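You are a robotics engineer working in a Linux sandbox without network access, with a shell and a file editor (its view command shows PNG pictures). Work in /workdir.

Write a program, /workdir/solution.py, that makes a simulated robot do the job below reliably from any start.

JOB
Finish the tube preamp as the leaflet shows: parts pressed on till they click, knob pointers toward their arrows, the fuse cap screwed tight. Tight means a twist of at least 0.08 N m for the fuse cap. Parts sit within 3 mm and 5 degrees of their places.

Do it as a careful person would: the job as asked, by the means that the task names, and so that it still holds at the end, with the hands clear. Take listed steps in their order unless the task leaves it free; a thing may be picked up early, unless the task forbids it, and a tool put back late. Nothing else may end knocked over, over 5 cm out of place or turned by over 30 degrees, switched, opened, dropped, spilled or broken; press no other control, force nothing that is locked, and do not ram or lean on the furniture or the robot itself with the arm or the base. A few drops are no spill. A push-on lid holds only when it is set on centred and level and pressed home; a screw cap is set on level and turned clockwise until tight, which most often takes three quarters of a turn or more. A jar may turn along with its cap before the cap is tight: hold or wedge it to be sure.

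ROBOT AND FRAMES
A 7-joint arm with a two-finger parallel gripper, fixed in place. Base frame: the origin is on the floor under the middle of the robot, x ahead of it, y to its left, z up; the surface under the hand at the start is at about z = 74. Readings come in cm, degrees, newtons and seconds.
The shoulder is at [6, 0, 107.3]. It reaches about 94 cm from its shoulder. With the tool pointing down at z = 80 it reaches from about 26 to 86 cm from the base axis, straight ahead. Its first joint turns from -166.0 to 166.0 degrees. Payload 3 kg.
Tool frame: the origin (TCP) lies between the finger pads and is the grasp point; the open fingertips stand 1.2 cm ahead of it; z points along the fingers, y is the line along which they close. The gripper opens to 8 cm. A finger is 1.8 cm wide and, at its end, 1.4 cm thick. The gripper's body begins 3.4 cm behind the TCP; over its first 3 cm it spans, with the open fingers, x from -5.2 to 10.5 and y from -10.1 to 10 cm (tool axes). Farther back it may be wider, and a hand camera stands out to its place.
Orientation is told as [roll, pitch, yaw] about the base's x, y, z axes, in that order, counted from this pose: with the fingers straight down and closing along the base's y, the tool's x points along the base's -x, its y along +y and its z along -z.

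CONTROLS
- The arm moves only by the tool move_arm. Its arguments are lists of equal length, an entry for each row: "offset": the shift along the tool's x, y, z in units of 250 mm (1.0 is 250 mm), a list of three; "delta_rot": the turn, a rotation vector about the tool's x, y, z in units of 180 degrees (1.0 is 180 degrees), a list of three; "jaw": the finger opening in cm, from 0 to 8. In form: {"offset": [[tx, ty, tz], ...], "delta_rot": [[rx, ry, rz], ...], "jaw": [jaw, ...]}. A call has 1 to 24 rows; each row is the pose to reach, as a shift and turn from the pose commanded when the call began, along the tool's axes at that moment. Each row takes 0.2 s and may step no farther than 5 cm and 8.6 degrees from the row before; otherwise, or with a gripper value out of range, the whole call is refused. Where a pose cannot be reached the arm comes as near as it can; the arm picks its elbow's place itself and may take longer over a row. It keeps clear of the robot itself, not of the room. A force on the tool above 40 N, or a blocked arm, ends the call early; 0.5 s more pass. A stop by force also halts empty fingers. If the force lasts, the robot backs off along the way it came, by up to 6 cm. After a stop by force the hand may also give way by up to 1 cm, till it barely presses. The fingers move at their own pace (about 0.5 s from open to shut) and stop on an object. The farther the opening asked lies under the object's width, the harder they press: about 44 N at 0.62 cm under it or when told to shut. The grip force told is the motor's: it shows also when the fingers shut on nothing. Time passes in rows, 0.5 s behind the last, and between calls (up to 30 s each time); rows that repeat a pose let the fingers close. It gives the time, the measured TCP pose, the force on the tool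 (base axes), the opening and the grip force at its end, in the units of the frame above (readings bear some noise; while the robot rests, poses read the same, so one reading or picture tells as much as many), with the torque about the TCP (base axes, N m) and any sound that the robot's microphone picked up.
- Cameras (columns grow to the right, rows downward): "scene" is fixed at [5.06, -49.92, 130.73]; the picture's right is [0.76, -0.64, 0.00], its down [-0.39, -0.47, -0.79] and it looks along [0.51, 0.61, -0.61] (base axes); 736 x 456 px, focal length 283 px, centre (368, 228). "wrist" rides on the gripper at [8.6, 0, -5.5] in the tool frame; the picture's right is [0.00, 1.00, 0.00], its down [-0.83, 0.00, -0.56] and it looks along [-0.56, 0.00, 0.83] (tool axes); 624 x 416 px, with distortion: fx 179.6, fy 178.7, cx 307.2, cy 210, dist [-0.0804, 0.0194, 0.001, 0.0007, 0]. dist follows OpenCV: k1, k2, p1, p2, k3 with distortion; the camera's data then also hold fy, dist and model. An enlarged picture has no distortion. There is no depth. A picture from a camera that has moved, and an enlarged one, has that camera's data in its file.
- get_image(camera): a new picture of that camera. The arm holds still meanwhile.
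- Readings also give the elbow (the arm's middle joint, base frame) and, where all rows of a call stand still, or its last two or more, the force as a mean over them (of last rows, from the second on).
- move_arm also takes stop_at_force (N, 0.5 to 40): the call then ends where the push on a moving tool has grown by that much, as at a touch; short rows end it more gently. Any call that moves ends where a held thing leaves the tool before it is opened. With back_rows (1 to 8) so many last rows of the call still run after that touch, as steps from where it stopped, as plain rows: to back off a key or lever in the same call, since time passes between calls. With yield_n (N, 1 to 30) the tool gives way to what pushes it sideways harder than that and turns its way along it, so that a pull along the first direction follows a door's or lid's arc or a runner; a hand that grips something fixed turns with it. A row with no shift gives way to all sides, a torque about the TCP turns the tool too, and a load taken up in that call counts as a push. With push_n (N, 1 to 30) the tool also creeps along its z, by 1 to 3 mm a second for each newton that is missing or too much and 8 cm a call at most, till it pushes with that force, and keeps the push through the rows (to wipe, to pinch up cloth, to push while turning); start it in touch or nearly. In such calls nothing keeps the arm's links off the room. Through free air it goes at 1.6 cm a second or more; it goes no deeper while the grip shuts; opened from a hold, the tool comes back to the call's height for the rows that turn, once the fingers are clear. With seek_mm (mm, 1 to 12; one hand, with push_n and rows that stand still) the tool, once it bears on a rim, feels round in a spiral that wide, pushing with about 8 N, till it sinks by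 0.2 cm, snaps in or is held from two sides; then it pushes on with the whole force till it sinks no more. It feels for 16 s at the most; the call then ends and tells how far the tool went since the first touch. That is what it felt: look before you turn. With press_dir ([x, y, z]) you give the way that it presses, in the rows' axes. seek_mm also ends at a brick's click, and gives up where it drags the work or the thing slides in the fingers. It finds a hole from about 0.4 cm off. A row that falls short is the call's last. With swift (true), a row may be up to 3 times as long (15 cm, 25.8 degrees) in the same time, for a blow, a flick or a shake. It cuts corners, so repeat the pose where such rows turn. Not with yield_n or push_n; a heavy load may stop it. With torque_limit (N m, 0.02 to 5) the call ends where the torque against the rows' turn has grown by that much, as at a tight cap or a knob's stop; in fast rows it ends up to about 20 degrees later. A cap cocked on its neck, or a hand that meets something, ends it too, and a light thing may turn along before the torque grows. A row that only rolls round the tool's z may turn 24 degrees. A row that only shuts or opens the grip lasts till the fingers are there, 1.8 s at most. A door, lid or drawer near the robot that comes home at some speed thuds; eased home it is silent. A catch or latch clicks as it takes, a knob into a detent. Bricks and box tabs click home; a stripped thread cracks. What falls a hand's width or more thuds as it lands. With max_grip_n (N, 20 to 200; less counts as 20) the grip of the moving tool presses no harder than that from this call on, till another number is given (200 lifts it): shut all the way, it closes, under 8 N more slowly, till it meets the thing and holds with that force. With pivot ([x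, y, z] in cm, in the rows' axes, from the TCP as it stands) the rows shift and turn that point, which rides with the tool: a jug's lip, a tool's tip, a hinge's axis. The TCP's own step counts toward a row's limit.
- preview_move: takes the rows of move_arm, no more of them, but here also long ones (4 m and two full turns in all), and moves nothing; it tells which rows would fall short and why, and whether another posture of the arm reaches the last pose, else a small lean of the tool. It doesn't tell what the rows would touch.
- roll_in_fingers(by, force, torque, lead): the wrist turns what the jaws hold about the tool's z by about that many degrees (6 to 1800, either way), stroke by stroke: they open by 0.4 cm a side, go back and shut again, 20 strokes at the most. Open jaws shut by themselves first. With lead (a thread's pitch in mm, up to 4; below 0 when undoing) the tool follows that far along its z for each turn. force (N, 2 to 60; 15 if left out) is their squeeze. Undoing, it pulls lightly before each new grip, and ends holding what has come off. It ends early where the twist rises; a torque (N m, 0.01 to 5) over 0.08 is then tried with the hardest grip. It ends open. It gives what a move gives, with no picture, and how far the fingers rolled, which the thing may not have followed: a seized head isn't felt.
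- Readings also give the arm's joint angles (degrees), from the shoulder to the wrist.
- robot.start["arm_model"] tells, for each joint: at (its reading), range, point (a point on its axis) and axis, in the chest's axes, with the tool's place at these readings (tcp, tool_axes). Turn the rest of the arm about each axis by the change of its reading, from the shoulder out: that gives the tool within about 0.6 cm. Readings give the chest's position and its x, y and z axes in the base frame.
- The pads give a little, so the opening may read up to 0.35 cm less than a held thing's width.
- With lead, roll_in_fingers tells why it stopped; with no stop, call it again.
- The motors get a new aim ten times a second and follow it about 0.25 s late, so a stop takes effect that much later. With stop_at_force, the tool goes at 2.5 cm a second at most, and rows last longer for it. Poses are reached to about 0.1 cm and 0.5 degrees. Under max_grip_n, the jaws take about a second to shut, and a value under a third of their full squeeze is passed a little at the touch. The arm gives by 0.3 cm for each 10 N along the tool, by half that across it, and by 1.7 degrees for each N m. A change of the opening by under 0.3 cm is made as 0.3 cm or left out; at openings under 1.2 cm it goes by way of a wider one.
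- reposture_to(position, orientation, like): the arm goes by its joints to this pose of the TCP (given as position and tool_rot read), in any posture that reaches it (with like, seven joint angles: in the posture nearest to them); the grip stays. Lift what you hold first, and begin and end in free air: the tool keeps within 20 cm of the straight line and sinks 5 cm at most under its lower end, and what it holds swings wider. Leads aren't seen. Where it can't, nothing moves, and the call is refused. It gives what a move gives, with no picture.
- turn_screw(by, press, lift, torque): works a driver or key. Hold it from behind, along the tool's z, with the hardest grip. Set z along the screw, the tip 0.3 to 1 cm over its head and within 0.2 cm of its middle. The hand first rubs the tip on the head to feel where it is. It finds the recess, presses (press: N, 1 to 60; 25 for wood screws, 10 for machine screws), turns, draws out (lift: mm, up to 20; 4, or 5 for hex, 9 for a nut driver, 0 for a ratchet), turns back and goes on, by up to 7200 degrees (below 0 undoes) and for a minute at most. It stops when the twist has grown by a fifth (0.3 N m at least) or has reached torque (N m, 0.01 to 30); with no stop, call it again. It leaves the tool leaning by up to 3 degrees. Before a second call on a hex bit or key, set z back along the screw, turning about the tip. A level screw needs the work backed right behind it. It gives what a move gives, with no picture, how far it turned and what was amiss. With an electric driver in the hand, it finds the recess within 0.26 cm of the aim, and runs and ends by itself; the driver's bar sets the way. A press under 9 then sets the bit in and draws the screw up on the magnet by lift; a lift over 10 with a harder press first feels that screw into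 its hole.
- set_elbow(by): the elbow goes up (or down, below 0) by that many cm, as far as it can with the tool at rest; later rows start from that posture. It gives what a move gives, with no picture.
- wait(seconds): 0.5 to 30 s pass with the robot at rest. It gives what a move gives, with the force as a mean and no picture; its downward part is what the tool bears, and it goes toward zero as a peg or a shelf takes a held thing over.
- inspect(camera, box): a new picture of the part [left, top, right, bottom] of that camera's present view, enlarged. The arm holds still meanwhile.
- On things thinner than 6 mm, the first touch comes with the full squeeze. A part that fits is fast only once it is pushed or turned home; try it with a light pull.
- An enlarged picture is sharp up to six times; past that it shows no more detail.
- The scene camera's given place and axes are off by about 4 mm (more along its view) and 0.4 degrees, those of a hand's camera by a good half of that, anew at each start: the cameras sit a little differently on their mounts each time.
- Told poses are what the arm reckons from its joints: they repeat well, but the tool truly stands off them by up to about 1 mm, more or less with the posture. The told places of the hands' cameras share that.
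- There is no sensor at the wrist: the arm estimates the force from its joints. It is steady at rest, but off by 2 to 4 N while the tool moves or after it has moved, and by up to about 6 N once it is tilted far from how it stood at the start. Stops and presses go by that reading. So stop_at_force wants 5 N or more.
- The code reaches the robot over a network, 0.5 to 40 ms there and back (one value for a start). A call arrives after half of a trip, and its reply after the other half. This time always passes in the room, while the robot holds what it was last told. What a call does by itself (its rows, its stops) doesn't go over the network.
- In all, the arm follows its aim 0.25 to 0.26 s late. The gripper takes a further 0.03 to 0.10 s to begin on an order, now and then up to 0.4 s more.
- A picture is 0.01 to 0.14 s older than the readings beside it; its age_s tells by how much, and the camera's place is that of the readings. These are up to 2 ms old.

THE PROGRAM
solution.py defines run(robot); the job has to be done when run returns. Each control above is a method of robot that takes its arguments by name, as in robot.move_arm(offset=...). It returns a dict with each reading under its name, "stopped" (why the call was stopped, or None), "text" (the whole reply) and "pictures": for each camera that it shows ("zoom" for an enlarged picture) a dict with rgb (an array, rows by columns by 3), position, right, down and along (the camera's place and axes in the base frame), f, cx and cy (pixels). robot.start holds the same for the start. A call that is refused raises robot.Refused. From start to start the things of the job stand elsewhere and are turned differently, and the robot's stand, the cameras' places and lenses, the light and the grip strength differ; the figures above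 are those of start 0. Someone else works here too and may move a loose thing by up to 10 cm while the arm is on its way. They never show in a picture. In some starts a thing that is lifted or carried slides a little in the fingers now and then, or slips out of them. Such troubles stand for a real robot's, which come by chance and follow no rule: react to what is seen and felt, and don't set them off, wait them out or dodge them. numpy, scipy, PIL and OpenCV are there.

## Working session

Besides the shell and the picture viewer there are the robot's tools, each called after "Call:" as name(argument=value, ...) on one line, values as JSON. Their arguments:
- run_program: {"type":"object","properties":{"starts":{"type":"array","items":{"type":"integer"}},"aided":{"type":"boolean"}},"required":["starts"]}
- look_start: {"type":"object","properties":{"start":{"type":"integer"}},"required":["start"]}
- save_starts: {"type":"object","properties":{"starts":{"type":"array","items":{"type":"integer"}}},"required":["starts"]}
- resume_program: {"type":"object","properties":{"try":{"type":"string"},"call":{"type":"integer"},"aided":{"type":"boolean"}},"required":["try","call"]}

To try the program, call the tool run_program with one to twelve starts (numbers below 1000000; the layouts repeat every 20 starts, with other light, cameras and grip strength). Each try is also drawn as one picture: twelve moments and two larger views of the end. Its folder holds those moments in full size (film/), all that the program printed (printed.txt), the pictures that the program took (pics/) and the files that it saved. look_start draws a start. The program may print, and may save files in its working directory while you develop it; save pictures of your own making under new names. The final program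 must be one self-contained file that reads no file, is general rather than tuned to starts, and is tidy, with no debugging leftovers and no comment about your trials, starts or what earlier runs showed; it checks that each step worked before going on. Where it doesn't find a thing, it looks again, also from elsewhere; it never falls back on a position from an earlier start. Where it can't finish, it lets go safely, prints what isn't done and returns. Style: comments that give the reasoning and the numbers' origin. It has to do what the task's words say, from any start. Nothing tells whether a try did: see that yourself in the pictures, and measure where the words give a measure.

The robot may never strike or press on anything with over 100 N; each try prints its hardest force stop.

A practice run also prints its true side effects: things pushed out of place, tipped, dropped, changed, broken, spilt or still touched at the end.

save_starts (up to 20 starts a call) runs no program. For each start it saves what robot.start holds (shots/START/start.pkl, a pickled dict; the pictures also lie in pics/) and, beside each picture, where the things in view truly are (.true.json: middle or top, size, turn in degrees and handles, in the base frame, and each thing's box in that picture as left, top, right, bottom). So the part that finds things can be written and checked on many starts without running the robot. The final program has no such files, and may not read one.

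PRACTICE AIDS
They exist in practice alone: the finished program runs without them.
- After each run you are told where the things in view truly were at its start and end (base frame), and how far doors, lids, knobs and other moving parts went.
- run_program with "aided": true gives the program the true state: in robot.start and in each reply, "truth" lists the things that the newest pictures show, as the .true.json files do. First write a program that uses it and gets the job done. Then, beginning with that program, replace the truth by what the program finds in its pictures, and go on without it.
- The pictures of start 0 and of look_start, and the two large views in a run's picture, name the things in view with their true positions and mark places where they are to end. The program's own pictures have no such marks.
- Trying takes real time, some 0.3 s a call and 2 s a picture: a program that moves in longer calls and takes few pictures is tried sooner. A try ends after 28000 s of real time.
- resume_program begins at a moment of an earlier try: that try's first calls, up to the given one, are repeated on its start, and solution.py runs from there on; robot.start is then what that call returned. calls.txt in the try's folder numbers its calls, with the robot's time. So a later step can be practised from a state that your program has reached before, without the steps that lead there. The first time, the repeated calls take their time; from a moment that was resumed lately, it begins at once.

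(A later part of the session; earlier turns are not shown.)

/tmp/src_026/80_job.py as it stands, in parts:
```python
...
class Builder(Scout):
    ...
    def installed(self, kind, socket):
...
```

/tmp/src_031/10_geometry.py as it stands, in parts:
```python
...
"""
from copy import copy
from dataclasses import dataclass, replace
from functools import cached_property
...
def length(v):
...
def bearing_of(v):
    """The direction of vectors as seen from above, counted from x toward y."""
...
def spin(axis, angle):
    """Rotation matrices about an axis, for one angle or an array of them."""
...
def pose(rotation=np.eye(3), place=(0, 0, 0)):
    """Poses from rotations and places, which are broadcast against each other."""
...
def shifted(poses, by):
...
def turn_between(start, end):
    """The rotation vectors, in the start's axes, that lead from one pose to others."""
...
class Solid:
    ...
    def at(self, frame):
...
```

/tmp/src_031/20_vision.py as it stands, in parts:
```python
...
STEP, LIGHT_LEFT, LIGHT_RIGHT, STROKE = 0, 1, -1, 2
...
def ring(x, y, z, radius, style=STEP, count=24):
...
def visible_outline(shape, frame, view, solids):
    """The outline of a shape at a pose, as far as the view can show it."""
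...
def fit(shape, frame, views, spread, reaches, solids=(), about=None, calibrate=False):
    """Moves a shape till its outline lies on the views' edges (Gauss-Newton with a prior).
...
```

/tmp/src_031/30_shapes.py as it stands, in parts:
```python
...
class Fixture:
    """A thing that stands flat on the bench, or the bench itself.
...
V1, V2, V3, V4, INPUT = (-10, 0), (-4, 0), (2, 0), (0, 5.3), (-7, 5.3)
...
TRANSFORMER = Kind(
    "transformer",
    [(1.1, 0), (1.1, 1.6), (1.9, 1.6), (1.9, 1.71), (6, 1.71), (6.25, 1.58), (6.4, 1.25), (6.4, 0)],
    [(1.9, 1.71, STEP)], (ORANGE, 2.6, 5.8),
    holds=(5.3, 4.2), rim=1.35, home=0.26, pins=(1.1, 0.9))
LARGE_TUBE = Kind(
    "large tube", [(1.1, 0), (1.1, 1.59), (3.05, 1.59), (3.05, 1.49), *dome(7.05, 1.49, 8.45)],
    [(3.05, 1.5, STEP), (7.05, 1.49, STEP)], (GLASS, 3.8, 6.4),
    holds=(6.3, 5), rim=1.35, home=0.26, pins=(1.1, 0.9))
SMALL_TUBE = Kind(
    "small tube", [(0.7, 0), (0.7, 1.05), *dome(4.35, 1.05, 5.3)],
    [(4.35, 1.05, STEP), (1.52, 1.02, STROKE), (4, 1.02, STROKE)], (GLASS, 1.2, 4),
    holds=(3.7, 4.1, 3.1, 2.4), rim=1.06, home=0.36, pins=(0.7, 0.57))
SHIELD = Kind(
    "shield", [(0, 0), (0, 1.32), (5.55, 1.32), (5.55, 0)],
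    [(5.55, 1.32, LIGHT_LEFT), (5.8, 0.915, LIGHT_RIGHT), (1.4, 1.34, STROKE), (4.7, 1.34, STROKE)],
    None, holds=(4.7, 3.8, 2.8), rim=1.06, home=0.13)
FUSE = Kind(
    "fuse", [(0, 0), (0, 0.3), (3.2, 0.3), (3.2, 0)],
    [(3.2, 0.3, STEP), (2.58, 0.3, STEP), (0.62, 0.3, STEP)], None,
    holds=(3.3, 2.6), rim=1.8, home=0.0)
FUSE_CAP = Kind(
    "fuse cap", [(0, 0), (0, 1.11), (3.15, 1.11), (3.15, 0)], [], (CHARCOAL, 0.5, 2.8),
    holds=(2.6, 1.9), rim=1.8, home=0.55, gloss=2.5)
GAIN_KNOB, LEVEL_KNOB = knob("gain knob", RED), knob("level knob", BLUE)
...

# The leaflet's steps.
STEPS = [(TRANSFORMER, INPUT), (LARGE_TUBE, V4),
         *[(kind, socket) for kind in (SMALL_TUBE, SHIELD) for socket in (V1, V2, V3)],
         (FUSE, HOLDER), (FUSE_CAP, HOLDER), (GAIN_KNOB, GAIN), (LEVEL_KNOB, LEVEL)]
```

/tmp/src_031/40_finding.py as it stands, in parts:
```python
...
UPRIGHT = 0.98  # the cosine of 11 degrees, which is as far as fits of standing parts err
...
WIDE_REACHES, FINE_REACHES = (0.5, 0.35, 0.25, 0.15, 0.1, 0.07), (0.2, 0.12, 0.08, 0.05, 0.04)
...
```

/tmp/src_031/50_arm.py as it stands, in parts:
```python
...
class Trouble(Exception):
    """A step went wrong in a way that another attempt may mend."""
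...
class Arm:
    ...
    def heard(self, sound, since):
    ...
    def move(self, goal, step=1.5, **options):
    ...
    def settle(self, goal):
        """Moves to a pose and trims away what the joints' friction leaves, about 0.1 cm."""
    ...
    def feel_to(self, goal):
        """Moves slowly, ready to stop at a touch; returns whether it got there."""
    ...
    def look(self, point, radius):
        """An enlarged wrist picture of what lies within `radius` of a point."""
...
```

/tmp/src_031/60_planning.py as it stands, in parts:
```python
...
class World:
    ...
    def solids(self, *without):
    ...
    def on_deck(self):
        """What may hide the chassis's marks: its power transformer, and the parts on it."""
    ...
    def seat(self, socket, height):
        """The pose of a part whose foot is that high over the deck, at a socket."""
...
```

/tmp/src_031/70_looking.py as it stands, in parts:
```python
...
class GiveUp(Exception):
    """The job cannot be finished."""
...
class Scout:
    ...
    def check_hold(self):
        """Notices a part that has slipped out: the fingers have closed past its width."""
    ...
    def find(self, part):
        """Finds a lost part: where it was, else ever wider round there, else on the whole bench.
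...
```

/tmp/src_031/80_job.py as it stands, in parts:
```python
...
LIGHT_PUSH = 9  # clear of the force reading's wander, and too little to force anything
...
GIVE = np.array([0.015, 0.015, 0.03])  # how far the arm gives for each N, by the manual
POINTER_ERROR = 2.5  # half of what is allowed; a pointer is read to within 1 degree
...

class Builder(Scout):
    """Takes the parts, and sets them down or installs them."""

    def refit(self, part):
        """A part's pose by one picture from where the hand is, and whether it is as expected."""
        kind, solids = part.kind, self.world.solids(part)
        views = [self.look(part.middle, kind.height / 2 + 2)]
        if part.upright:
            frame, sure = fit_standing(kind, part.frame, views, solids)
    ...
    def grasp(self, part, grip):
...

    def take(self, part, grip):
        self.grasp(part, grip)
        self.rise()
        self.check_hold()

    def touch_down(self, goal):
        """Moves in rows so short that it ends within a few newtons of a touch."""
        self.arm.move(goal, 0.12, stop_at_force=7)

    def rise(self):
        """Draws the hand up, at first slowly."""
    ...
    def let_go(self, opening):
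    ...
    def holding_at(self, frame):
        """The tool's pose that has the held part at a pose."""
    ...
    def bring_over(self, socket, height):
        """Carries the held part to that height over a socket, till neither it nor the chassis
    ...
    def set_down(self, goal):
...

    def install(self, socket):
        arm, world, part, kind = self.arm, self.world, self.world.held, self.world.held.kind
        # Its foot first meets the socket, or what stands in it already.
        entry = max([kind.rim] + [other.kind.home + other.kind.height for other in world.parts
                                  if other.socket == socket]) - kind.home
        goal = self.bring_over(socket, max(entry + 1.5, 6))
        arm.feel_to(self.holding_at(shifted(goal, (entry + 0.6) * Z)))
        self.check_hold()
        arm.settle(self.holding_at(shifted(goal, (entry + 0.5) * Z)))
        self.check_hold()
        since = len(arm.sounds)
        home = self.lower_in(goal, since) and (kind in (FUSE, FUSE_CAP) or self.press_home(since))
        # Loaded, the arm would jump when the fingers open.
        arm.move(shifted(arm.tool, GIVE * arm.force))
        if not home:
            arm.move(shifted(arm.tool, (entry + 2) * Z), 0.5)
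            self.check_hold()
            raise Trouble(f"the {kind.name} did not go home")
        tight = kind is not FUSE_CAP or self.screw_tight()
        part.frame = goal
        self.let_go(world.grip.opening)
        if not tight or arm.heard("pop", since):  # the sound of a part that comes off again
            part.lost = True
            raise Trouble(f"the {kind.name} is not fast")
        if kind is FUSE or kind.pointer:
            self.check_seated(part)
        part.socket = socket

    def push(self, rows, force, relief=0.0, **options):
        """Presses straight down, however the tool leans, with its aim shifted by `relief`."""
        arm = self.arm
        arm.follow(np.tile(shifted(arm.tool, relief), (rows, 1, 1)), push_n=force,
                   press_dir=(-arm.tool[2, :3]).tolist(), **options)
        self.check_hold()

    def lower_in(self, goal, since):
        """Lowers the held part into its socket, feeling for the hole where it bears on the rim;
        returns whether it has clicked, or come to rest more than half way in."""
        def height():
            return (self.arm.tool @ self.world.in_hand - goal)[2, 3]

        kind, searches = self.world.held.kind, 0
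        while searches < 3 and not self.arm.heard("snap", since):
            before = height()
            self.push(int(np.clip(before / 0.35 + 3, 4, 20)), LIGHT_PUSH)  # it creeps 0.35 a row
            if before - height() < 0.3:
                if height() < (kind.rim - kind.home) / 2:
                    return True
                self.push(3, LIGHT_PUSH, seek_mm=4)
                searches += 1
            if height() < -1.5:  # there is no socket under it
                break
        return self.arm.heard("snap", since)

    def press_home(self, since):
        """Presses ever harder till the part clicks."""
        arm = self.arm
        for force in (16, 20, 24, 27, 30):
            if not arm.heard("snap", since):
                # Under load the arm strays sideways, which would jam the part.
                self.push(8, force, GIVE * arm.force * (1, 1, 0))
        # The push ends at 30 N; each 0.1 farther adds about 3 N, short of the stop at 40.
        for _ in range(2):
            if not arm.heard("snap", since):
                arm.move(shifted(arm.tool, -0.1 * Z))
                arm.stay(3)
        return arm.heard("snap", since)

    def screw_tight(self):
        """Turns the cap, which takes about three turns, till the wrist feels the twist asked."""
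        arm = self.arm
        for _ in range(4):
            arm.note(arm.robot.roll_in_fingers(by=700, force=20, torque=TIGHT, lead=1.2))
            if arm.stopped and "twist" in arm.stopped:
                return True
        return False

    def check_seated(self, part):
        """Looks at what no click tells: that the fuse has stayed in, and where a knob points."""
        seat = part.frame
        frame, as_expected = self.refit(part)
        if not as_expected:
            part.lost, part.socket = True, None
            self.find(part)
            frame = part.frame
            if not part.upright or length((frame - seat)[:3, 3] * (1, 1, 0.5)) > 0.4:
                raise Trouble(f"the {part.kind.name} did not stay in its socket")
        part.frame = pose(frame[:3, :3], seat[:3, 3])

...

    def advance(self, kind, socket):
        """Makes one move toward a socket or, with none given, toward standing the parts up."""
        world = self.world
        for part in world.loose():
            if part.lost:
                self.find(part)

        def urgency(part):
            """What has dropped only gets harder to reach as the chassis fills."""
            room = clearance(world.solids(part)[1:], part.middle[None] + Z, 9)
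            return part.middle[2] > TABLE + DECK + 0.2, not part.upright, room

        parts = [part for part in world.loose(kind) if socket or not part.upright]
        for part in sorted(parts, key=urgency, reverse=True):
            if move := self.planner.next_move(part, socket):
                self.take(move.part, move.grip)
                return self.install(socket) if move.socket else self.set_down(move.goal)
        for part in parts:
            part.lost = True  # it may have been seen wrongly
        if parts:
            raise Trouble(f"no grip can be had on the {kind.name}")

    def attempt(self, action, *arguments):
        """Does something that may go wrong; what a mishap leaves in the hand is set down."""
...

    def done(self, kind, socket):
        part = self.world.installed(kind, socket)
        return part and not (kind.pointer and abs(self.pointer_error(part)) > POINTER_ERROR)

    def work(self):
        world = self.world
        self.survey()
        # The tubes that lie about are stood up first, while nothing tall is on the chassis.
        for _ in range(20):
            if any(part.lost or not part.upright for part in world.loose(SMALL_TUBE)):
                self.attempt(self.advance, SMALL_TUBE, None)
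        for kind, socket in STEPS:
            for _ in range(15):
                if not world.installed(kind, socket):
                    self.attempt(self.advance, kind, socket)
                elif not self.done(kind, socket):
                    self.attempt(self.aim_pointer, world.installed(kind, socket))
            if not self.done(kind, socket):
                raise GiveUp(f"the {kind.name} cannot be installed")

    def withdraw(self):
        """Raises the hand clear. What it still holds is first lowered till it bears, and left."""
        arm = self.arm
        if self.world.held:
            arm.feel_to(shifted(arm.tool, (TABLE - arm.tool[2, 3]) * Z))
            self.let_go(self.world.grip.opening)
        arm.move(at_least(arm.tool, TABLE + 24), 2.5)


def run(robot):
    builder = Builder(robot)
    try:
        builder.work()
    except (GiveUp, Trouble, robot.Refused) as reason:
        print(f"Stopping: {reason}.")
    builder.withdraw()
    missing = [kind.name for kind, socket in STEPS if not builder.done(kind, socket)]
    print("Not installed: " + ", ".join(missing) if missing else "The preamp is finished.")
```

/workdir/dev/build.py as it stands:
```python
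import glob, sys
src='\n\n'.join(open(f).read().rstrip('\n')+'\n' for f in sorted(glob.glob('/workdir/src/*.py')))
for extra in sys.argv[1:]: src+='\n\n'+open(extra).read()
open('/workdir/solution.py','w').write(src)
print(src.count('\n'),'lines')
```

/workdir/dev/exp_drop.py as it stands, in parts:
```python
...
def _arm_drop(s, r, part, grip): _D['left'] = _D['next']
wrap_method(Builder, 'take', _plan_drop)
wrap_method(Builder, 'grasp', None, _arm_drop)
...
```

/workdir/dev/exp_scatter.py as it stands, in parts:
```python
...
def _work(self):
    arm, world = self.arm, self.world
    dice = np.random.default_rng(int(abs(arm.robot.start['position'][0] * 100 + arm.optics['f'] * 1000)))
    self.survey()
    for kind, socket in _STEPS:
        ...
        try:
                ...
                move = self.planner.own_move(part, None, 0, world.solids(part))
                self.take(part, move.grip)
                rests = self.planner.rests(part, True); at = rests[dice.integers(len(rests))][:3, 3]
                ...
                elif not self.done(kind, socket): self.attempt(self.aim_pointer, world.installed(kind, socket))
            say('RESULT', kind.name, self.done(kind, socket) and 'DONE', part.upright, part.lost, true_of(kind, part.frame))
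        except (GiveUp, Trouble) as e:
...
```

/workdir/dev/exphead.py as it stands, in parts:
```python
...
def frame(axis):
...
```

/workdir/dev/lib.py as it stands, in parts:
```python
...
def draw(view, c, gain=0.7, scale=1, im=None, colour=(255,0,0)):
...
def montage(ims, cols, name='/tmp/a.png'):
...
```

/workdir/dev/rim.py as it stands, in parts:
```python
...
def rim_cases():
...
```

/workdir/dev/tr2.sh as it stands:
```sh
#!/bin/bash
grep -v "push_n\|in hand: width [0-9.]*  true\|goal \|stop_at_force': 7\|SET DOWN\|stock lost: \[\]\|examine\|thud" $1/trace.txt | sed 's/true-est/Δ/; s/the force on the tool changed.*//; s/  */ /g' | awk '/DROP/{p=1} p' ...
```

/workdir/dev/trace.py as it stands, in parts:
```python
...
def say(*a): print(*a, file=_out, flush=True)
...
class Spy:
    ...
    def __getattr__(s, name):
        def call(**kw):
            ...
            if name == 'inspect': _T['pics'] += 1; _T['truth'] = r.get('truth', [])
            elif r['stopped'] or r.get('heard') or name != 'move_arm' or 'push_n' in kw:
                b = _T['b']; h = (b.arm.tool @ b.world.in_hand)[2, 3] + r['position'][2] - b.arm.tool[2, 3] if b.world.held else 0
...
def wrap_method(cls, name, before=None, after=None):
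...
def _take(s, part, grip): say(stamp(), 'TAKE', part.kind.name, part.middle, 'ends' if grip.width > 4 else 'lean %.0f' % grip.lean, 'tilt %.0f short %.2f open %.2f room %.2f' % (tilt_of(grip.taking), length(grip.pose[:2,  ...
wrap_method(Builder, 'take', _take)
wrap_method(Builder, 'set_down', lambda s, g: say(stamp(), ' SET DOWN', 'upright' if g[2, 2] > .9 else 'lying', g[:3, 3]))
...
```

View /tmp/a.png

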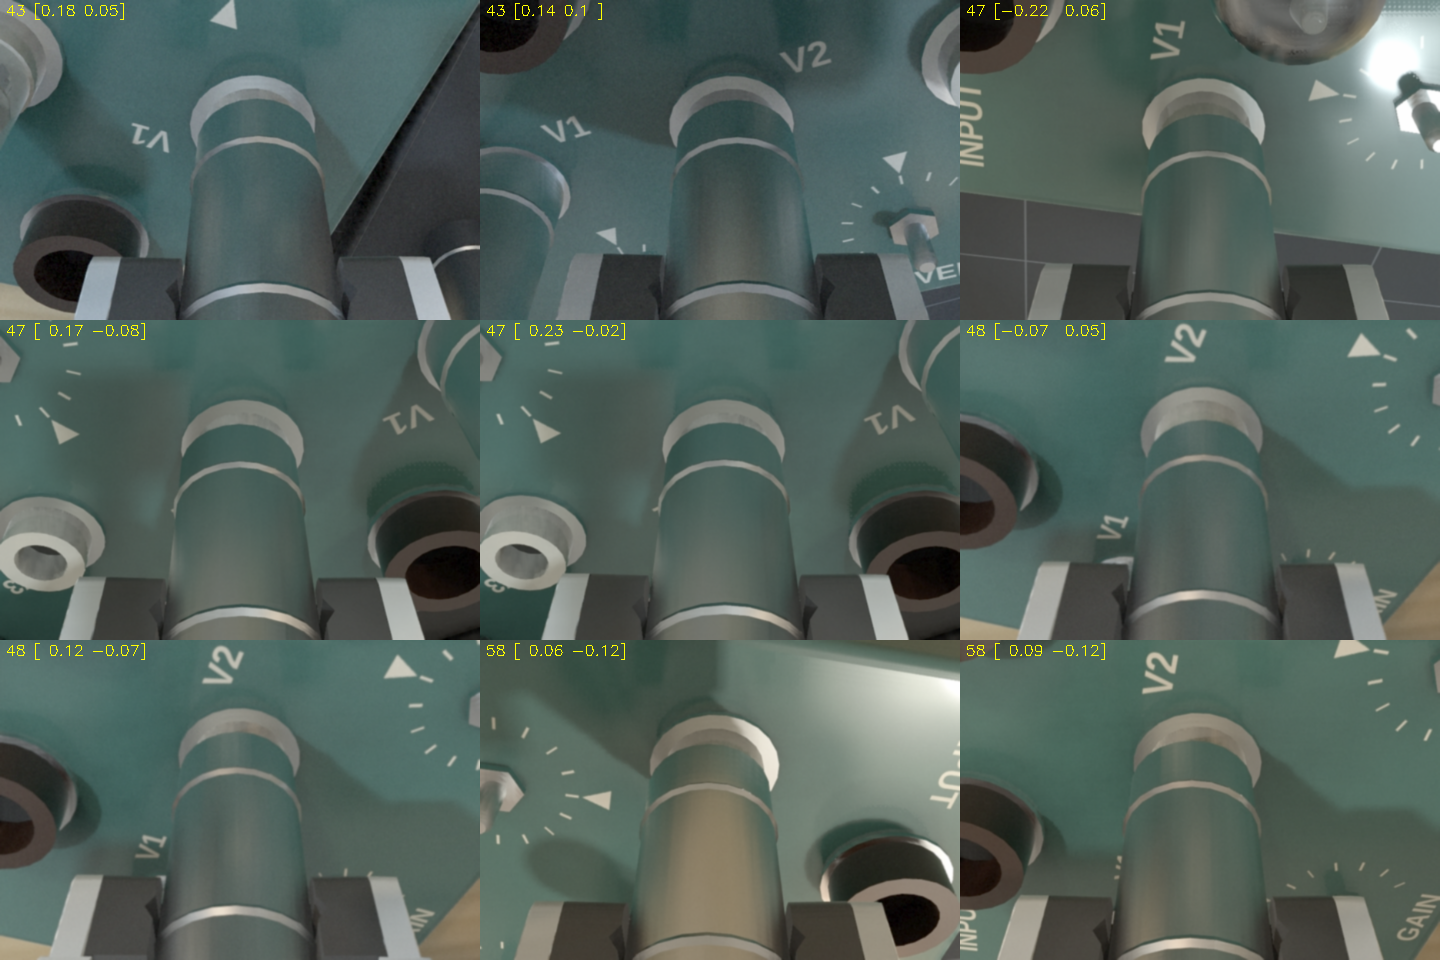

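```bash
cd /workdir; cat > /tmp/t.py <<'EOF'
exec(open('/workdir/dev/rim.py').read().split("if __name__")[0])
C=list(rim_cases())
SL=np.array([.2,.2,.01,.01,.01,.01])
def measure(c,shape,fl):
    v=c['view']; w=c['w']; held=c['tool']@c['in_hand']; seat=w.seat(c['socket'],0)
    held=shifted(held,Z*(seat[2,3]+1.06-held[2,3]))
    S=w.solids(*[p for p in w.parts if p.socket==c['socket']])[1:]; S=[s for s in S if s.frame[2,3]+s.half[2]>seat[2,3]+2]
    F,s1=fit(shape,held,[v],SL,(.15,.1,.06,.04,.03),S)
    G,s2=fit(fl,seat,[v],SL,(.15,.1,.06,.04,.03),S+[o.at(F) for o in SHIELD.solids])
    return ((F-G)[:3,3]@c['tool'][:3,:3])[:2],s1,s2,F,G,S
def fx(*e): return Fixture('x',0,[],list(e),[])
class Only:
    middle=SHIELD.middle
    def __init__(s,f): s.f=f
    def outline(s,eye): r=SHIELD.outline(eye); return r[s.f(r)]
FL=fx(ring(0,0,.13,1.5,LIGHT_LEFT,72))
for name,shape in (('all',SHIELD),('low',Only(lambda r:r[:,2]<2.5)),('bead',Only(lambda r:(r[:,2]<2.5)&(r[:,6]==STROKE))),('foot',Only(lambda r:r[:,2]<.01))):
    M=[measure(c,shape,FL) for c in C]; e=np.array([m[0]-c['true'] for m,c in zip(M,C)])
    print(name,'bias',e.mean(0),'sd',e.std(0),'max',np.abs(e-e.mean(0)).max(0),'share',np.min([m[1:3] for m in M],0),np.mean([m[1:3] for m in M],0))
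    print('   ',' '.join('%s'%e[[c['run']==r and c['socket']==so for c in C]].mean(0) for r in sorted({c['run'] for c in C}) for so in (V1,V2)))
    if name=='all':
        ims=[]
        for c,m in list(zip(C,M))[1::19]:
            v=c['view']; im=draw(v,visible_outline(SHIELD,m[3],v,m[5])); ims.append(draw(v,visible_outline(FL,m[4],v,m[5]+[o.at(m[3]) for o in SHIELD.solids]),im=im,colour=(0,0,255)))
        montage(ims,2)
EOF
python3 /tmp/t.py
```

```text
all bias [ 0.07 -0.  ] sd [0.05 0.02] max [0.16 0.05] share [0.41 0.83] [0.63 0.89]
    [0.06 0.01] [ 0.08 -0.  ] [ 0.13 -0.  ] [-0.01 -0.01] [ 0.09 -0.02] [ 0.06 -0.  ] [ 0.1 -0. ] [ 0.02 -0.02]
low bias [ 0.06 -0.  ] sd [0.04 0.02] max [0.09 0.04] share [0.54 0.83] [0.65 0.89]
    [0.07 0.01] [ 0.08 -0.  ] [ 0.11 -0.  ] [ 0. -0.] [ 0.06 -0.01] [ 0.07 -0.  ] [0.04 0.  ] [ 0.03 -0.02]
bead bias [ 0.09 -0.  ] sd [0.07 0.02] max [0.16 0.04] share [0.3  0.83] [0.4  0.89]
    [0.06 0.01] [ 0.09 -0.  ] [0.2 0. ] [ 0.   -0.01] [ 0.12 -0.02] [0.07 0.  ] [ 0.12 -0.01] [ 0.03 -0.02]
foot bias [ 0.06 -0.  ] sd [0.04 0.02] max [0.09 0.05] share [0.3  0.83] [0.37 0.89]
    [0.08 0.01] [ 0.08 -0.  ] [ 0.1 -0. ] [ 0.01 -0.  ] [ 0.06 -0.02] [ 0.07 -0.  ] [0.04 0.01] [ 0.04 -0.01]
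```

View /tmp/a.png

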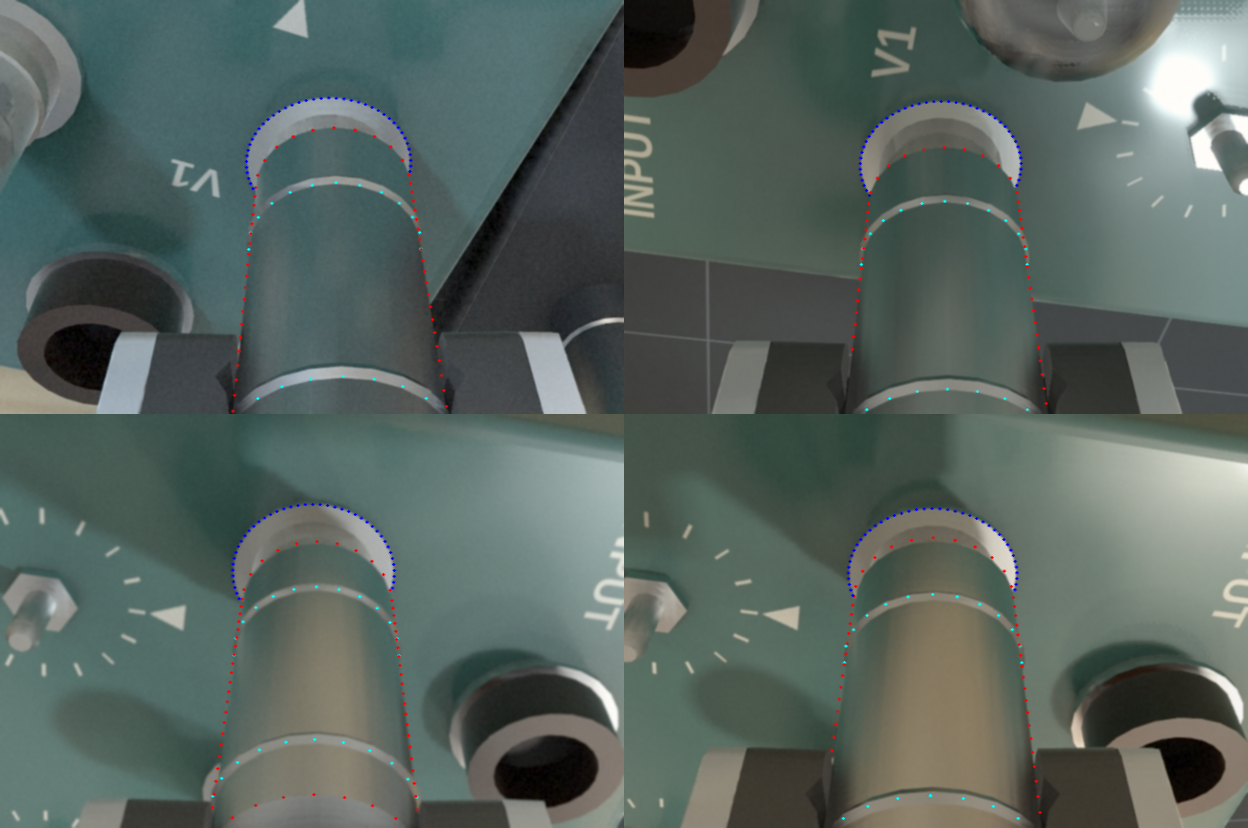

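```bash
cd /workdir; python3 - <<'EOF'
p='src/30_shapes.py'; s=open(p).read()
s=s.replace("""
# The leaflet's steps.""","""
# What shows of a small socket's flange, and of a shield's foot on its rim, to an eye toward +x.
FLANGE, SHIELD_FOOT = (Fixture(name, 0, [], [circle[circle[:, 0] > 0.2]], []) for name, circle in (
    ("flange", ring(0, 0, 0.2, 1.5, LIGHT_LEFT, 72)), ("foot", ring(0, 0, 1.06, 1.32, STEP, 72))))

# The leaflet's steps.""")
open(p,'w').write(s)

p='src/80_job.py'; s=open(p).read()
a=s.index("    def take(self, part, grip):"); b=s.index("    def touch_down(")
s=s[:a]+s[b:]
a=s.index("    def install(self, socket):"); b=s.index("    def push(self")
s=s[:a]+'''    def install(self, socket):
        arm, world, kind = self.arm, self.world, self.world.held.kind
        # Its foot first meets the socket, or what stands in it already.
        inner = [other for other in world.parts if other.socket == socket]
        entry = max([kind.rim] + [other.kind.home + other.kind.height for other in inner])
        entry -= kind.home
        goal = self.bring_over(socket, max(entry + 1.5, 6))
        since = len(arm.sounds)
        arm.feel_to(self.holding_at(shifted(goal, (entry + 0.6) * Z)))
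        self.check_hold()
        arm.settle(self.holding_at(shifted(goal, (entry + 0.5) * Z)))
        self.check_hold()
        home = self.lower_in(goal, since) and (kind in (FUSE, FUSE_CAP) or self.press_home(since))
        # Loaded, the arm would jump when the fingers open.
        arm.move(shifted(arm.tool, GIVE * arm.force))
        if arm.heard("pop", since):  # the sound of a catch that lets go: that of a shield's tube
            home = False
            for other in inner:
                other.socket = None
        if not home:
            arm.move(shifted(arm.tool, (entry + 2) * Z), 0.5)
            self.check_hold()
            raise Trouble(f"the {kind.name} did not go home")
        self.finish(goal, socket)

'''+s[b:]
a=s.index("    def lower_in(self"); b=s.index("    def press_home(")
s=s[:a]+'''    def lower_in(self, goal, since):
        """Lowers the held part into its socket, seeking the way in where it bears on the rim;
        returns whether it has clicked, or come to rest more than half way in."""
        def height():
            return (arm.tool @ self.world.in_hand - goal)[2, 3]

        arm, kind, searches = self.arm, self.world.held.kind, 0
        # Deeper than 1.5 below its seat, it has no socket under it.
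        while height() > -1.5 and not (arm.heard("snap", since) or arm.heard("pop", since)):
            before = height()
            self.push(int(np.clip(before / 0.35 + 3, 4, 20)), LIGHT_PUSH)  # it creeps 0.35 a row
            if before - height() > 0.3:
                continue
            if height() < (kind.rim - kind.home) / 2:
                return not arm.heard("pop", since)
            searches += 1
            if searches > 4:
                break
            if not (kind is SHIELD and searches < 4 and self.centre_shield(goal)):
                self.push(3, LIGHT_PUSH, seek_mm=4)
        return arm.heard("snap", since) and not arm.heard("pop", since)

    def centre_shield(self, goal):
        """Centres a shield that bears on its socket's rim, if the camera can see it there.

        It goes on within 0.1 of the middle, but from 0.25 off it levers the tube out of its
        catch, with less force than the arm can feel. So a blind search is the last resort.
        """
        arm, socket = self.arm, goal[:3, 3] - SHIELD.home * Z
        view = arm.look(socket + Z, 3.5)
        facing = pose(spin(Z, bearing_of(view.eye - socket)), socket)
        (flange, foot), shares = zip(*[
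            fit(arc, facing, [view], (0.2, 0.2, *[0.01] * 4), FINE_REACHES, self.world.on_deck())
            for arc in (FLANGE, SHIELD_FOOT)])
        offset = (foot - flange)[:3, 3]
        if min(shares) < 0.4 or length(offset) > 0.35:
            return False
        raised = shifted(arm.tool, 0.5 * Z)
        arm.move(raised)
        arm.settle(shifted(raised, -offset))
        return True

'''+s[b:]
a=s.index("    def check_seated(self"); b=s.index("    def advance(")
s=s[:a]+'''    def finish(self, seat, socket):
        """Leaves a part that is home, and checks that it stays so."""
        arm, world, part, kind = self.arm, self.world, self.world.held, self.world.held.kind
        since = len(arm.sounds)
        tight = kind is not FUSE_CAP or self.screw_tight()
        part.frame = seat
        self.let_go(world.grip.opening)
        if not tight or arm.heard("pop", since):
            part.lost = True
            raise Trouble(f"the {kind.name} is not fast")
        if kind is FUSE or kind.pointer:  # no click tells that it is in, or where it points
            frame, as_expected = self.refit(part)
            if not as_expected:
                part.lost = True
                self.find(part)
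                frame = part.frame
            if frame[2, 2] < UPRIGHT or not is_at(frame, seat):
                raise Trouble(f"the {kind.name} did not stay in its socket")
            part.frame = pose(frame[:3, :3], seat[:3, 3])
            if kind.pointer and abs(turn_between(seat, frame)[2]) > POINTER_ERROR:
                raise Trouble(f"the {kind.name} points beside its arrow")
        part.socket = socket

    def withstands_pull(self):
        """Tries the held part with about 12 N, which is well short of what undoes a catch."""
        arm, before = self.arm, self.arm.tool
        arm.move(shifted(before, 0.45 * Z), 0.15)
        risen = (arm.tool - before)[2, 3]
        arm.move(shifted(arm.tool, GIVE * arm.force))
        return risen < 0.25

    def make(self, move):
        """Makes a move. A part that proves to be fast in its socket already is left there."""
        arm, part = self.arm, move.part
        self.grasp(part, move.grip)
        if move.socket and is_at(part.frame, move.goal) and self.withstands_pull():
            if part.kind.pointer:  # a knob turns freely on its shaft
                turn = spin(Z, turn_between(part.frame, move.goal)[2])
                arm.feel_to(pose(turn @ arm.tool[:3, :3], arm.tool[:3, 3]))
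            return self.finish(move.goal, move.socket)
        self.rise()
        self.check_hold()
        return self.install(move.socket) if move.socket else self.set_down(move.goal)

'''+s[b:]
s=s.replace("""                self.take(move.part, move.grip)
                return self.install(socket) if move.socket else self.set_down(move.goal)
""","""                return self.make(move)
""")
a=s.index("    def done(self"); b=s.index("    def work(")
s=s[:a]+'''    def open_steps(self):
        return [step for step in STEPS if not self.world.installed(*step)]

'''+s[b:]
a=s.index("        for kind, socket in STEPS:\n            for _ in range(15)"); b=s.index("    def withdraw(")
s=s[:a]+'''        # A step that has come undone is taken up again before any later one.
        attempts = Counter()
        while steps := self.open_steps():
            attempts[steps[0]] += 1
            if attempts[steps[0]] > 15:
                raise GiveUp(f"the {steps[0][0].name} cannot be installed")
            self.attempt(self.advance, *steps[0])

'''+s[b:]
s=s.replace("""[kind.name for kind, socket in STEPS if not builder.done(kind, socket)]""","""[kind.name for kind, _ in builder.open_steps()]""")
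s=s.replace('''class Builder(Scout):''','''def is_at(frame, seat):
    """Whether a part is in a seat, as nearly as a fit tells; heights are the less sure."""
    return length((frame - seat)[:3, 3] * (1, 1, 0.5)) < 0.5


class Builder(Scout):''')
open(p,'w').write(s)
p='src/10_geometry.py'; s=open(p).read()
s=s.replace("from copy import copy\n","from collections import Counter\nfrom copy import copy\n")
open(p,'w').write(s)
p='dev/trace.py'; s=open(p).read()
s=s.replace("wrap_method(Builder, 'take', _take)","wrap_method(Builder, 'grasp', _take)\nwrap_method(Builder, 'withstands_pull', lambda s: _T.update(z=s.arm.tool[2, 3], n0=_T['n']), lambda s, r: say('    PULL', r))\nwrap_method(Builder, 'centre_shield', lambda s, g: _T.update(T=s.arm.tool), lambda s, r, g: say('    CENTRE', r, (s.arm.tool - _T['T'])[:3, 3]))")
s=s.replace("or 'push_n' in kw:","or 'push_n' in kw or _T.get('n0') == _T['n'] - 1:")
open(p,'w').write(s)
EOF
cat > /tmp/t.py <<'EOF'
exec(open('/workdir/dev/rim.py').read().split("if __name__")[0])
C=list(rim_cases()); M=[]
for c in C:
    view=c['view']; socket=c['goal'][:3,3]-SHIELD.home*Z
    facing = pose(spin(Z, bearing_of(view.eye - socket)), socket)
    (flange, foot), shares = zip(*[fit(arc, facing, [view], (0.2, 0.2, *[0.01] * 4), FINE_REACHES, c['w'].on_deck()) for arc in (FLANGE, SHIELD_FOOT)])
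    M.append((*((foot-flange)[:3,3]@c['tool'][:3,:3])[:2],*shares))
M=np.array(M); e=M[:,:2]-[c['true'] for c in C]
print('bias',e.mean(0),'sd',e.std(0),'max',np.abs(e).max(0),'shares',np.sort(M[:,2])[:5],np.sort(M[:,3])[:8]); print(np.sort(length(M[:,:2])))
k=np.abs(M[:,1])<.06; print(np.sort(M[k,0]))
EOF
python3 /tmp/t.py
```

```text
bias [ 0.01 -0.  ] sd [0.05 0.02] max [0.15 0.06] shares [0.89 0.9  0.9  0.9  0.9 ] [0.56 0.59 0.59 0.64 0.64 0.67 0.72 0.74]
[0.08 0.11 0.11 0.11 0.11 0.11 0.12 0.12 0.12 0.12 0.12 0.13 0.13 0.13 0.13 0.13 0.13 0.13 0.13 0.13 0.14 0.14 0.14 0.14 0.14 0.14 0.14 0.14 0.14 0.15 0.15
 0.15 0.15 0.15 0.16 0.16 0.16 0.16 0.17 0.17 0.17 0.17 0.17 0.17 0.17 0.17 0.17 0.17 0.17 0.17 0.17 0.17 0.17 0.17 0.17 0.18 0.18 0.18 0.18 0.18 0.18 0.18
 0.18 0.18 0.19 0.19 0.19 0.19 0.21 0.21 0.21 0.21 0.22 0.24 0.25]
[-0.22 -0.18 -0.18 -0.18 -0.17 -0.16 -0.16 -0.12 -0.12 -0.12 -0.11 -0.11 -0.11 -0.11  0.06  0.1   0.13  0.13  0.14  0.14  0.17  0.18]
```

```bash
cd /workdir; cat > dev/exp_nudge.py <<'EOF'
# ---- development only: spoils the aim on purpose, and doubts parts that are in
_N = {'shields': 0, 'seen': set(), 'dice': np.random.default_rng(5)}
def _spoil(s, goal, socket, height):
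    w = s.world; k = w.held.kind
    if k is SHIELD:
        _N['shields'] += 1; d = {1: 0.16, 2: 0.36, 4: 0.16, 5: 0.16}.get(_N['shields'], 0)
        w.in_hand = shifted(w.in_hand, d * spin(Z, _N['dice'].uniform(0, 360) + s.arm.joints[6] * 7) @ X); say('   SPOIL', d)
    if k.pointer and k not in _N['seen']:
        _N['seen'].add(k); w.in_hand = w.in_hand @ pose(spin(Z, 8 if k is GAIN_KNOB else -17)); say('   SPOIL knob')
wrap_method(Builder, 'bring_over', None, _spoil)
def _doubt(s, r, seat, socket):
    p = [p for p in s.world.parts if p.socket == socket and length((p.frame - seat)[:3, 3]) < 0.01][-1]
    if p.kind in (LARGE_TUBE, TRANSFORMER, FUSE_CAP, FUSE) or (p.kind in (SHIELD, SMALL_TUBE) and socket == V3):
        if p.kind not in _N['seen']:
            _N['seen'].add(p.kind); p.socket = None; p.lost = True; say('   DOUBT', p.kind.name)
wrap_method(Builder, 'finish', None, _doubt)
EOF
sed -i 's/self.take(part, move.grip)/self.grasp(part, move.grip); self.rise()/; /elif not self.done/d; s/self.done(kind, socket) and/world.installed(kind, socket) and/' dev/exp_scatter.py
sed -i "s/wrap_method(Builder, 'take', _plan_drop)/wrap_method(Builder, 'grasp', _plan_drop)/" dev/exp_drop.py
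python3 dev/build.py dev/trace.py dev/exp_nudge.py
```

```text
2223 lines
```

Call:
run_program(starts=[42,47], aided=true)

```text
start 42: the program ran to its end; ended at 1350 s after 912 calls; force stops 0; side effects: none; picture: runs/034_start42/film.png
truly, at the start (base frame, cm): preamp chassis middle [55.7, 15.6, 78.9], turned 162.0 degrees; small tube middle [59.1, 27.8, 75.1], turned -121.0 degrees; small tube middle [77.1, 44.5, 76.0], turned 2.0 degrees; small tube middle [70.2, 52.9, 75.0], turned 119.0 degrees; tube shield middle [56.5, 39.8, 77.2], turned -90.0 degrees; tube shield middle [63.5, 39.8, 77.2], turned -90.0 degrees; tube shield middle [70.5, 39.8, 77.2], turned -90.0 degrees; large tube middle [70.1, -10.5, 78.9], turned -92.0 degrees; plug-in transformer middle [70.3, -3.9, 77.9], turned -92.0 degrees; gain knob middle [62.8, -3.6, 75.5], turned -92.0 degrees; level knob middle [55.8, -3.4, 75.5], turned -92.0 degrees; fuse cap middle [61.6, -10.2, 76.1], turned -92.0 degrees; fittings tray middle [62.7, -6.8, 74.9], turned -92.0 degrees
truly, at the end (base frame, cm): preamp chassis middle [55.7, 15.6, 78.9], turned 162.0 degrees; small tube middle [59.5, 14.3, 81.8], turned -17.0 degrees; small tube middle [53.8, 16.2, 81.9], turned 45.0 degrees; small tube middle [65.2, 12.5, 81.8], turned 68.0 degrees; tube shield middle [59.5, 14.4, 81.7], turned 79.0 degrees; tube shield middle [53.8, 16.2, 81.8], turned 172.0 degrees; tube shield middle [65.2, 12.5, 81.7], turned -77.0 degrees; large tube middle [54.0, 10.4, 83.2], turned 177.0 degrees; plug-in transformer middle [60.8, 8.5, 82.2], turned -133.0 degrees; gain knob middle [65.3, 17.8, 80.0], turned 161.0 degrees; level knob middle [57.7, 20.2, 80.0], turned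 163.0 degrees; fuse cap middle [47.9, 22.3, 80.9], turned -102.0 degrees; tube tray middle [64.0, 43.0, 74.9], turned -90.0 degrees; fittings tray middle [62.7, -6.8, 74.9], turned -92.0 degrees; preamp leaflet middle [91.6, 17.2, 87.3], turned -90.0 degrees; yellow plug middle [83.7, 45.0, 75.1], turned -90.0 degrees
Trying again: the shield did not go home.
Trying again: the fingers did not get hold of the gain knob.
Trying again: the gain knob points beside its arrow.
Trying again: the level knob is not fast.
Trying again: the level knob points beside its arrow.
The preamp is finished.

start 47: the program ran to its end; ended at 1242 s after 844 calls; force stops 0; side effects: none; picture: runs/034_start47/film.png
truly, at the start (base frame, cm): preamp chassis middle [66.3, 17.9, 78.9], turned -1.0 degrees; fuse middle [54.5, -10.1, 76.1], turned -91.0 degrees; small tube middle [56.5, 46.5, 77.8], turned -90.0 degrees; small tube middle [75.7, 37.4, 76.0], turned 101.0 degrees; small tube middle [65.4, 57.9, 75.1], turned 101.0 degrees; tube shield middle [56.5, 39.8, 77.2], turned -90.0 degrees; tube shield middle [63.5, 39.8, 77.2], turned -90.0 degrees; tube shield middle [70.5, 39.8, 77.2], turned -90.0 degrees; large tube middle [70.4, -10.4, 78.9], turned -91.0 degrees; plug-in transformer middle [70.6, -3.8, 77.9], turned -91.0 degrees; gain knob middle [63.1, -3.7, 75.5], turned -91.0 degrees; level knob middle [56.1, -3.5, 75.5], turned -91.0 degrees; fuse cap middle [62.0, -10.3, 76.1], turned -91.0 degrees; tube tray middle [64.0, 43.0, 74.9], turned -90.0 degrees
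truly, at the end (base frame, cm): preamp chassis middle [66.3, 17.9, 78.9], turned -1.0 degrees; small tube middle [68.3, 17.9, 81.8], turned 50.0 degrees; small tube middle [56.3, 18.1, 81.8], turned -169.0 degrees; small tube middle [62.3, 18.0, 81.8], turned -12.0 degrees; tube shield middle [56.3, 18.1, 81.7], turned 119.0 degrees; tube shield middle [62.3, 18.0, 81.7], turned -5.0 degrees; tube shield middle [68.3, 17.9, 81.7], turned 58.0 degrees; large tube middle [66.4, 23.3, 83.2], turned 174.0 degrees; plug-in transformer middle [59.4, 23.2, 82.2], turned 164.0 degrees; gain knob middle [57.7, 13.0, 80.0], turned -2.0 degrees; level knob middle [65.7, 12.9, 80.0], turned 0.0 degrees; fuse cap middle [75.7, 13.7, 80.9], turned -122.0 degrees; preamp leaflet middle [92.3, 18.8, 87.3], turned -92.0 degrees; fittings tray middle [63.0, -6.9, 74.9], turned -91.0 degrees; green plug middle [83.7, -8.0, 75.1], turned -90.0 degrees; tube tray middle [64.0, 43.0, 74.9], turned -90.0 degrees
Trying again: the shield did not go home.
Trying again: the shield slipped out of the fingers.
Trying again: the shield slipped out of the fingers.
Trying again: the gain knob points beside its arrow.
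Trying again: the level knob points beside its arrow.
Trying again: the level knob points beside its arrow.
The preamp is finished.
```

```bash
cd /workdir; for s in 42 47; do echo == $s; grep -E "SPOIL|DOUBT|PULL|CENTRE|pop|snap|TROUBLE|seek|Error|line|INSTALL|\{\}|roll_in" runs/034_start$s/trace.txt | sed 's/stopped in row.*measured one//; s/  */ /g; s/\[c[0-9]* p[0-9]* t[0-9]*\]//; s/{.*} \[[^]]*\]//' | cut -c1-100 | tr '\n' ';'; echo; done
```

```text
== 42
 INSTALL (-7, 5.3); . 233  foot 79.04 F [-4.76, 0.72, 25.43] w 3.35 snap ; DOUBT transformer; . 254  foot 79.11 F [1.9, 1.3, -12.6] w 3.35 ; PULL True; INSTALL (0, 5.3); . 280  foot 79.06 F [-5.57, -3.6, 19.15] w 2.88 snap ; DOUBT large tube; . 302  foot 78.80 F [1.8, 2.0, -10.5] w 2.85 ; PULL True; INSTALL (-10, 0); . 333  foot 79.15 F [-5.23, -0.22, 15.6] w 2.0 snap ; INSTALL (-4, 0); . 361  foot 79.17 F [-5.47, -0.34, 14.8] w 2.0 snap ; INSTALL (2, 0); . 389  foot 79.15 F [-5.08, -2.2, 15.14] w 2.0 snap ; DOUBT small tube; . 411  foot 79.82 F [-0.8, 1.8, -0.1] w 2.0 pop ; PULL False; INSTALL (2, 0); . 426  foot 79.40 F [-4.91, -3.95, 15.46] w 2.0 snap ; INSTALL (-10, 0); SPOIL 0.16; CENTRE True [-0.07 -0.19 0.46]; . 460  foot 78.95 F [-5.88, -0.32, 15.14] w 2.62 snap ; INSTALL (-4, 0); SPOIL 0.36; . 487  foot 79.80 F [-2.94, 1.73, 2.75] w 2.62 pop ; TROUBLE the shield did not go home; . 514  foot 79.61 F [-0.6, 1.0, -0.6] w 2.0 ; PULL False; INSTALL (-4, 0); . 530  foot 79.07 F [-4.72, 0.97, 19.53] w 2.0 snap ; INSTALL (-4, 0); SPOIL 0; CENTRE False [0. 0. 0.]; . 558  foot 79.82 F [-1.8, 1.75, 8.0] w 2.62 stopped in row 3: it sank and bears again, or is held ; CENTRE False [0.01 0. 0. ]; . 562  foot 79.82 F [-2.13, 1.97, 7.81] w 2.62 stopped in row 3: it sank and bears again, or is hel; CENTRE False [0. 0. 0.];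 . 566  foot 79.72 F [-1.18, 1.94, 7.05] w 2.6 stopped in row 3: it sank and bears again, or is held; . 569  foot 78.89 F [-5.04, 3.84, 15.48] w 2.6 snap ; INSTALL (2, 0); SPOIL 0.16; CENTRE False [0. 0. 0.]; . 600  foot 79.06 F [-1.83, 0.57, 6.68] w 2.62 stopped in row 3: it sank and bears again, or is hel; . 602  foot 78.90 F [-2.36, 0.05, 14.94] w 2.62 snap ; DOUBT shield; . 624  foot 78.82 F [1.6, 1.7, -12.4] w 2.62 ; . 625  foot 78.92 F [-2.5, -0.6, 0.4] w 2.62 pop ; PULL True; INSTALL (9.5, -4); DOUBT fuse; . 675  foot 79.21 F [-0.8, 1.4, -0.5] w 0.5 ; PULL False; INSTALL (9.5, -4); INSTALL (9.5, -4); . 717  foot 79.60 F [-2.4, -0.52, 5.45] w 2.17 stopped in row 3: it sank and bears again, or is hel; . 720 roll_in_fingers  foot 79.41 F [-1.25, 0.96, -0.73] w 3.5 (700.0, [0.12, -0.1, -0.32]); . 721 roll_in_fingers  foot 79.30 F [-1.75, 1.68, -0.66] w 3.5 the twist at the wrist rose to the t; DOUBT fuse cap; . 746  foot 79.34 F [0.7, 2.3, -11.1] w 2.2 ; PULL True; . 748 roll_in_fingers  foot 79.37 F [-1.64, 1.49, -1.0] w 3.5 the twist at the wrist rose to the to; TROUBLE the fingers did not get hold of the gain knob; INSTALL (-8.5, -5); SPOIL knob; . 819  foot 79.08 F [-2.17, 1.0, 6.08] w 2.02 stopped in row 3: it sank and bears again, or is held; . 821  foot 78.94 F [-6.11, -1.69, 15.68] w 2.02 snap ; TROUBLE the gain knob points beside its arrow; . 836  foot 79.00 F [3.8, 2.6, -8.7] w 2.02 ; PULL True; INSTALL (-0.5, -5); SPOIL knob; . 868  foot 78.96 F [-4.61, -1.14, 19.24] w 2.02 snap ; . 870  foot 78.99 F [0.09, 0.76, 1.01] w 4.3 pop ; TROUBLE the level knob is not fast; . 889  foot 78.82 F [-2.4, 2.7, -9.9] w 2.05 ; PULL True; TROUBLE the level knob points beside its arrow; . 904  foot 79.01 F [1.9, 1.8, -9.9] w 2.05 ; PULL True;
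== 47
 INSTALL (-7, 5.3); . 215  foot 79.03 F [-3.33, -2.34, 25.19] w 3.35 snap ; DOUBT transformer; . 237  foot 78.80 F [1.8, 0.0, -10.6] w 3.37 ; PULL True; INSTALL (0, 5.3); . 265  foot 79.20 F [0.43, -0.26, 6.55] w 2.87 stopped in row 3: it sank and bears again, or is hel; . 268  foot 79.07 F [-3.59, -2.01, 19.2] w 2.87 snap ; DOUBT large tube; . 289  foot 78.80 F [2.2, 0.0, -9.2] w 2.85 ; PULL True; INSTALL (-10, 0); . 317  foot 79.57 F [0.23, 0.02, 7.74] w 1.98 stopped in row 3: it sank and bears again, or is held; . 319  foot 79.41 F [-0.07, -0.67, 15.19] w 1.98 snap ; INSTALL (-4, 0); . 344  foot 79.13 F [-2.56, -1.59, 14.68] w 2.0 snap ; INSTALL (2, 0); . 373  foot 79.27 F [-4.24, -1.22, 15.3] w 2.02 snap ; DOUBT small tube; . 394  foot 79.16 F [3.1, 1.2, -8.4] w 1.99 ; PULL True; INSTALL (-10, 0); SPOIL 0.16; . 423  foot 78.95 F [-3.88, -3.62, 14.81] w 2.63 snap ; INSTALL (-4, 0); SPOIL 0.36; . 450  foot 79.81 F [-2.1, 2.81, 3.95] w 2.63 pop ; TROUBLE the shield did not go home; . 455  foot 79.02 F [0.5, -0.4, -0.3] w 0.0 ; TROUBLE the shield slipped out of the fingers; . 478  foot 79.66 F [0.7, -0.4, -0.9] w 1.99 ; PULL False; INSTALL (-4, 0); . 496  foot 79.05 F [-3.7, 1.64, 19.67] w 1.99 snap ; INSTALL (-4, 0); SPOIL 0; . 539  foot 78.93 F [-3.33, -1.09, 15.33] w 2.63 snap ; . 552  foot 77.01 F [0.3, -0.3, -1.2] w 0.0 ; TROUBLE the shield slipped out of the fingers; INSTALL (2, 0); SPOIL 0.16; CENTRE True [ 0.14 -0.04 0.52]; . 591  foot 78.96 F [-3.27, -2.99, 19.13] w 2.63 snap ; DOUBT shield; . 612  foot 78.82 F [4.3, 0.5, -11.3] w 2.56 ; PULL True; INSTALL (9.5, -4); DOUBT fuse; . 661  foot 79.17 F [-0.7, -1.4, -1.5] w 0.49 ; PULL False; INSTALL (9.5, -4); INSTALL (9.5, -4); . 708 roll_in_fingers  foot 79.39 F [-0.27, -1.06, -0.34] w 3.51 (700.0, [0.16, -0.01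, 0.08]); . 709 roll_in_fingers  foot 79.30 F [1.61, -0.9, -0.8] w 3.51 the twist at the wrist rose to the to; DOUBT fuse cap; . 729  foot 79.35 F [4.2, 1.6, -8.3] w 2.22 ; PULL True; . 731 roll_in_fingers  foot 79.37 F [0.04, -0.87, 0.01] w 3.56 the twist at the wrist rose to the t; INSTALL (-8.5, -5); SPOIL knob; . 755  foot 79.00 F [-4.57, -3.27, 15.49] w 2.03 snap ; TROUBLE the gain knob points beside its arrow; . 770  foot 79.01 F [1.2, 0.0, -9.5] w 2.03 ; PULL True; INSTALL (-0.5, -5); SPOIL knob; . 798  foot 78.99 F [-4.89, -3.52, 15.34] w 2.02 snap ; TROUBLE the level knob points beside its arrow; . 821  foot 79.00 F [4.0, 0.9, -11.3] w 2.03 ; PULL True; TROUBLE the level knob points beside its arrow; . 836  foot 79.03 F [2.4, -0.1, -10.6] w 2.03 ; PULL True;
```

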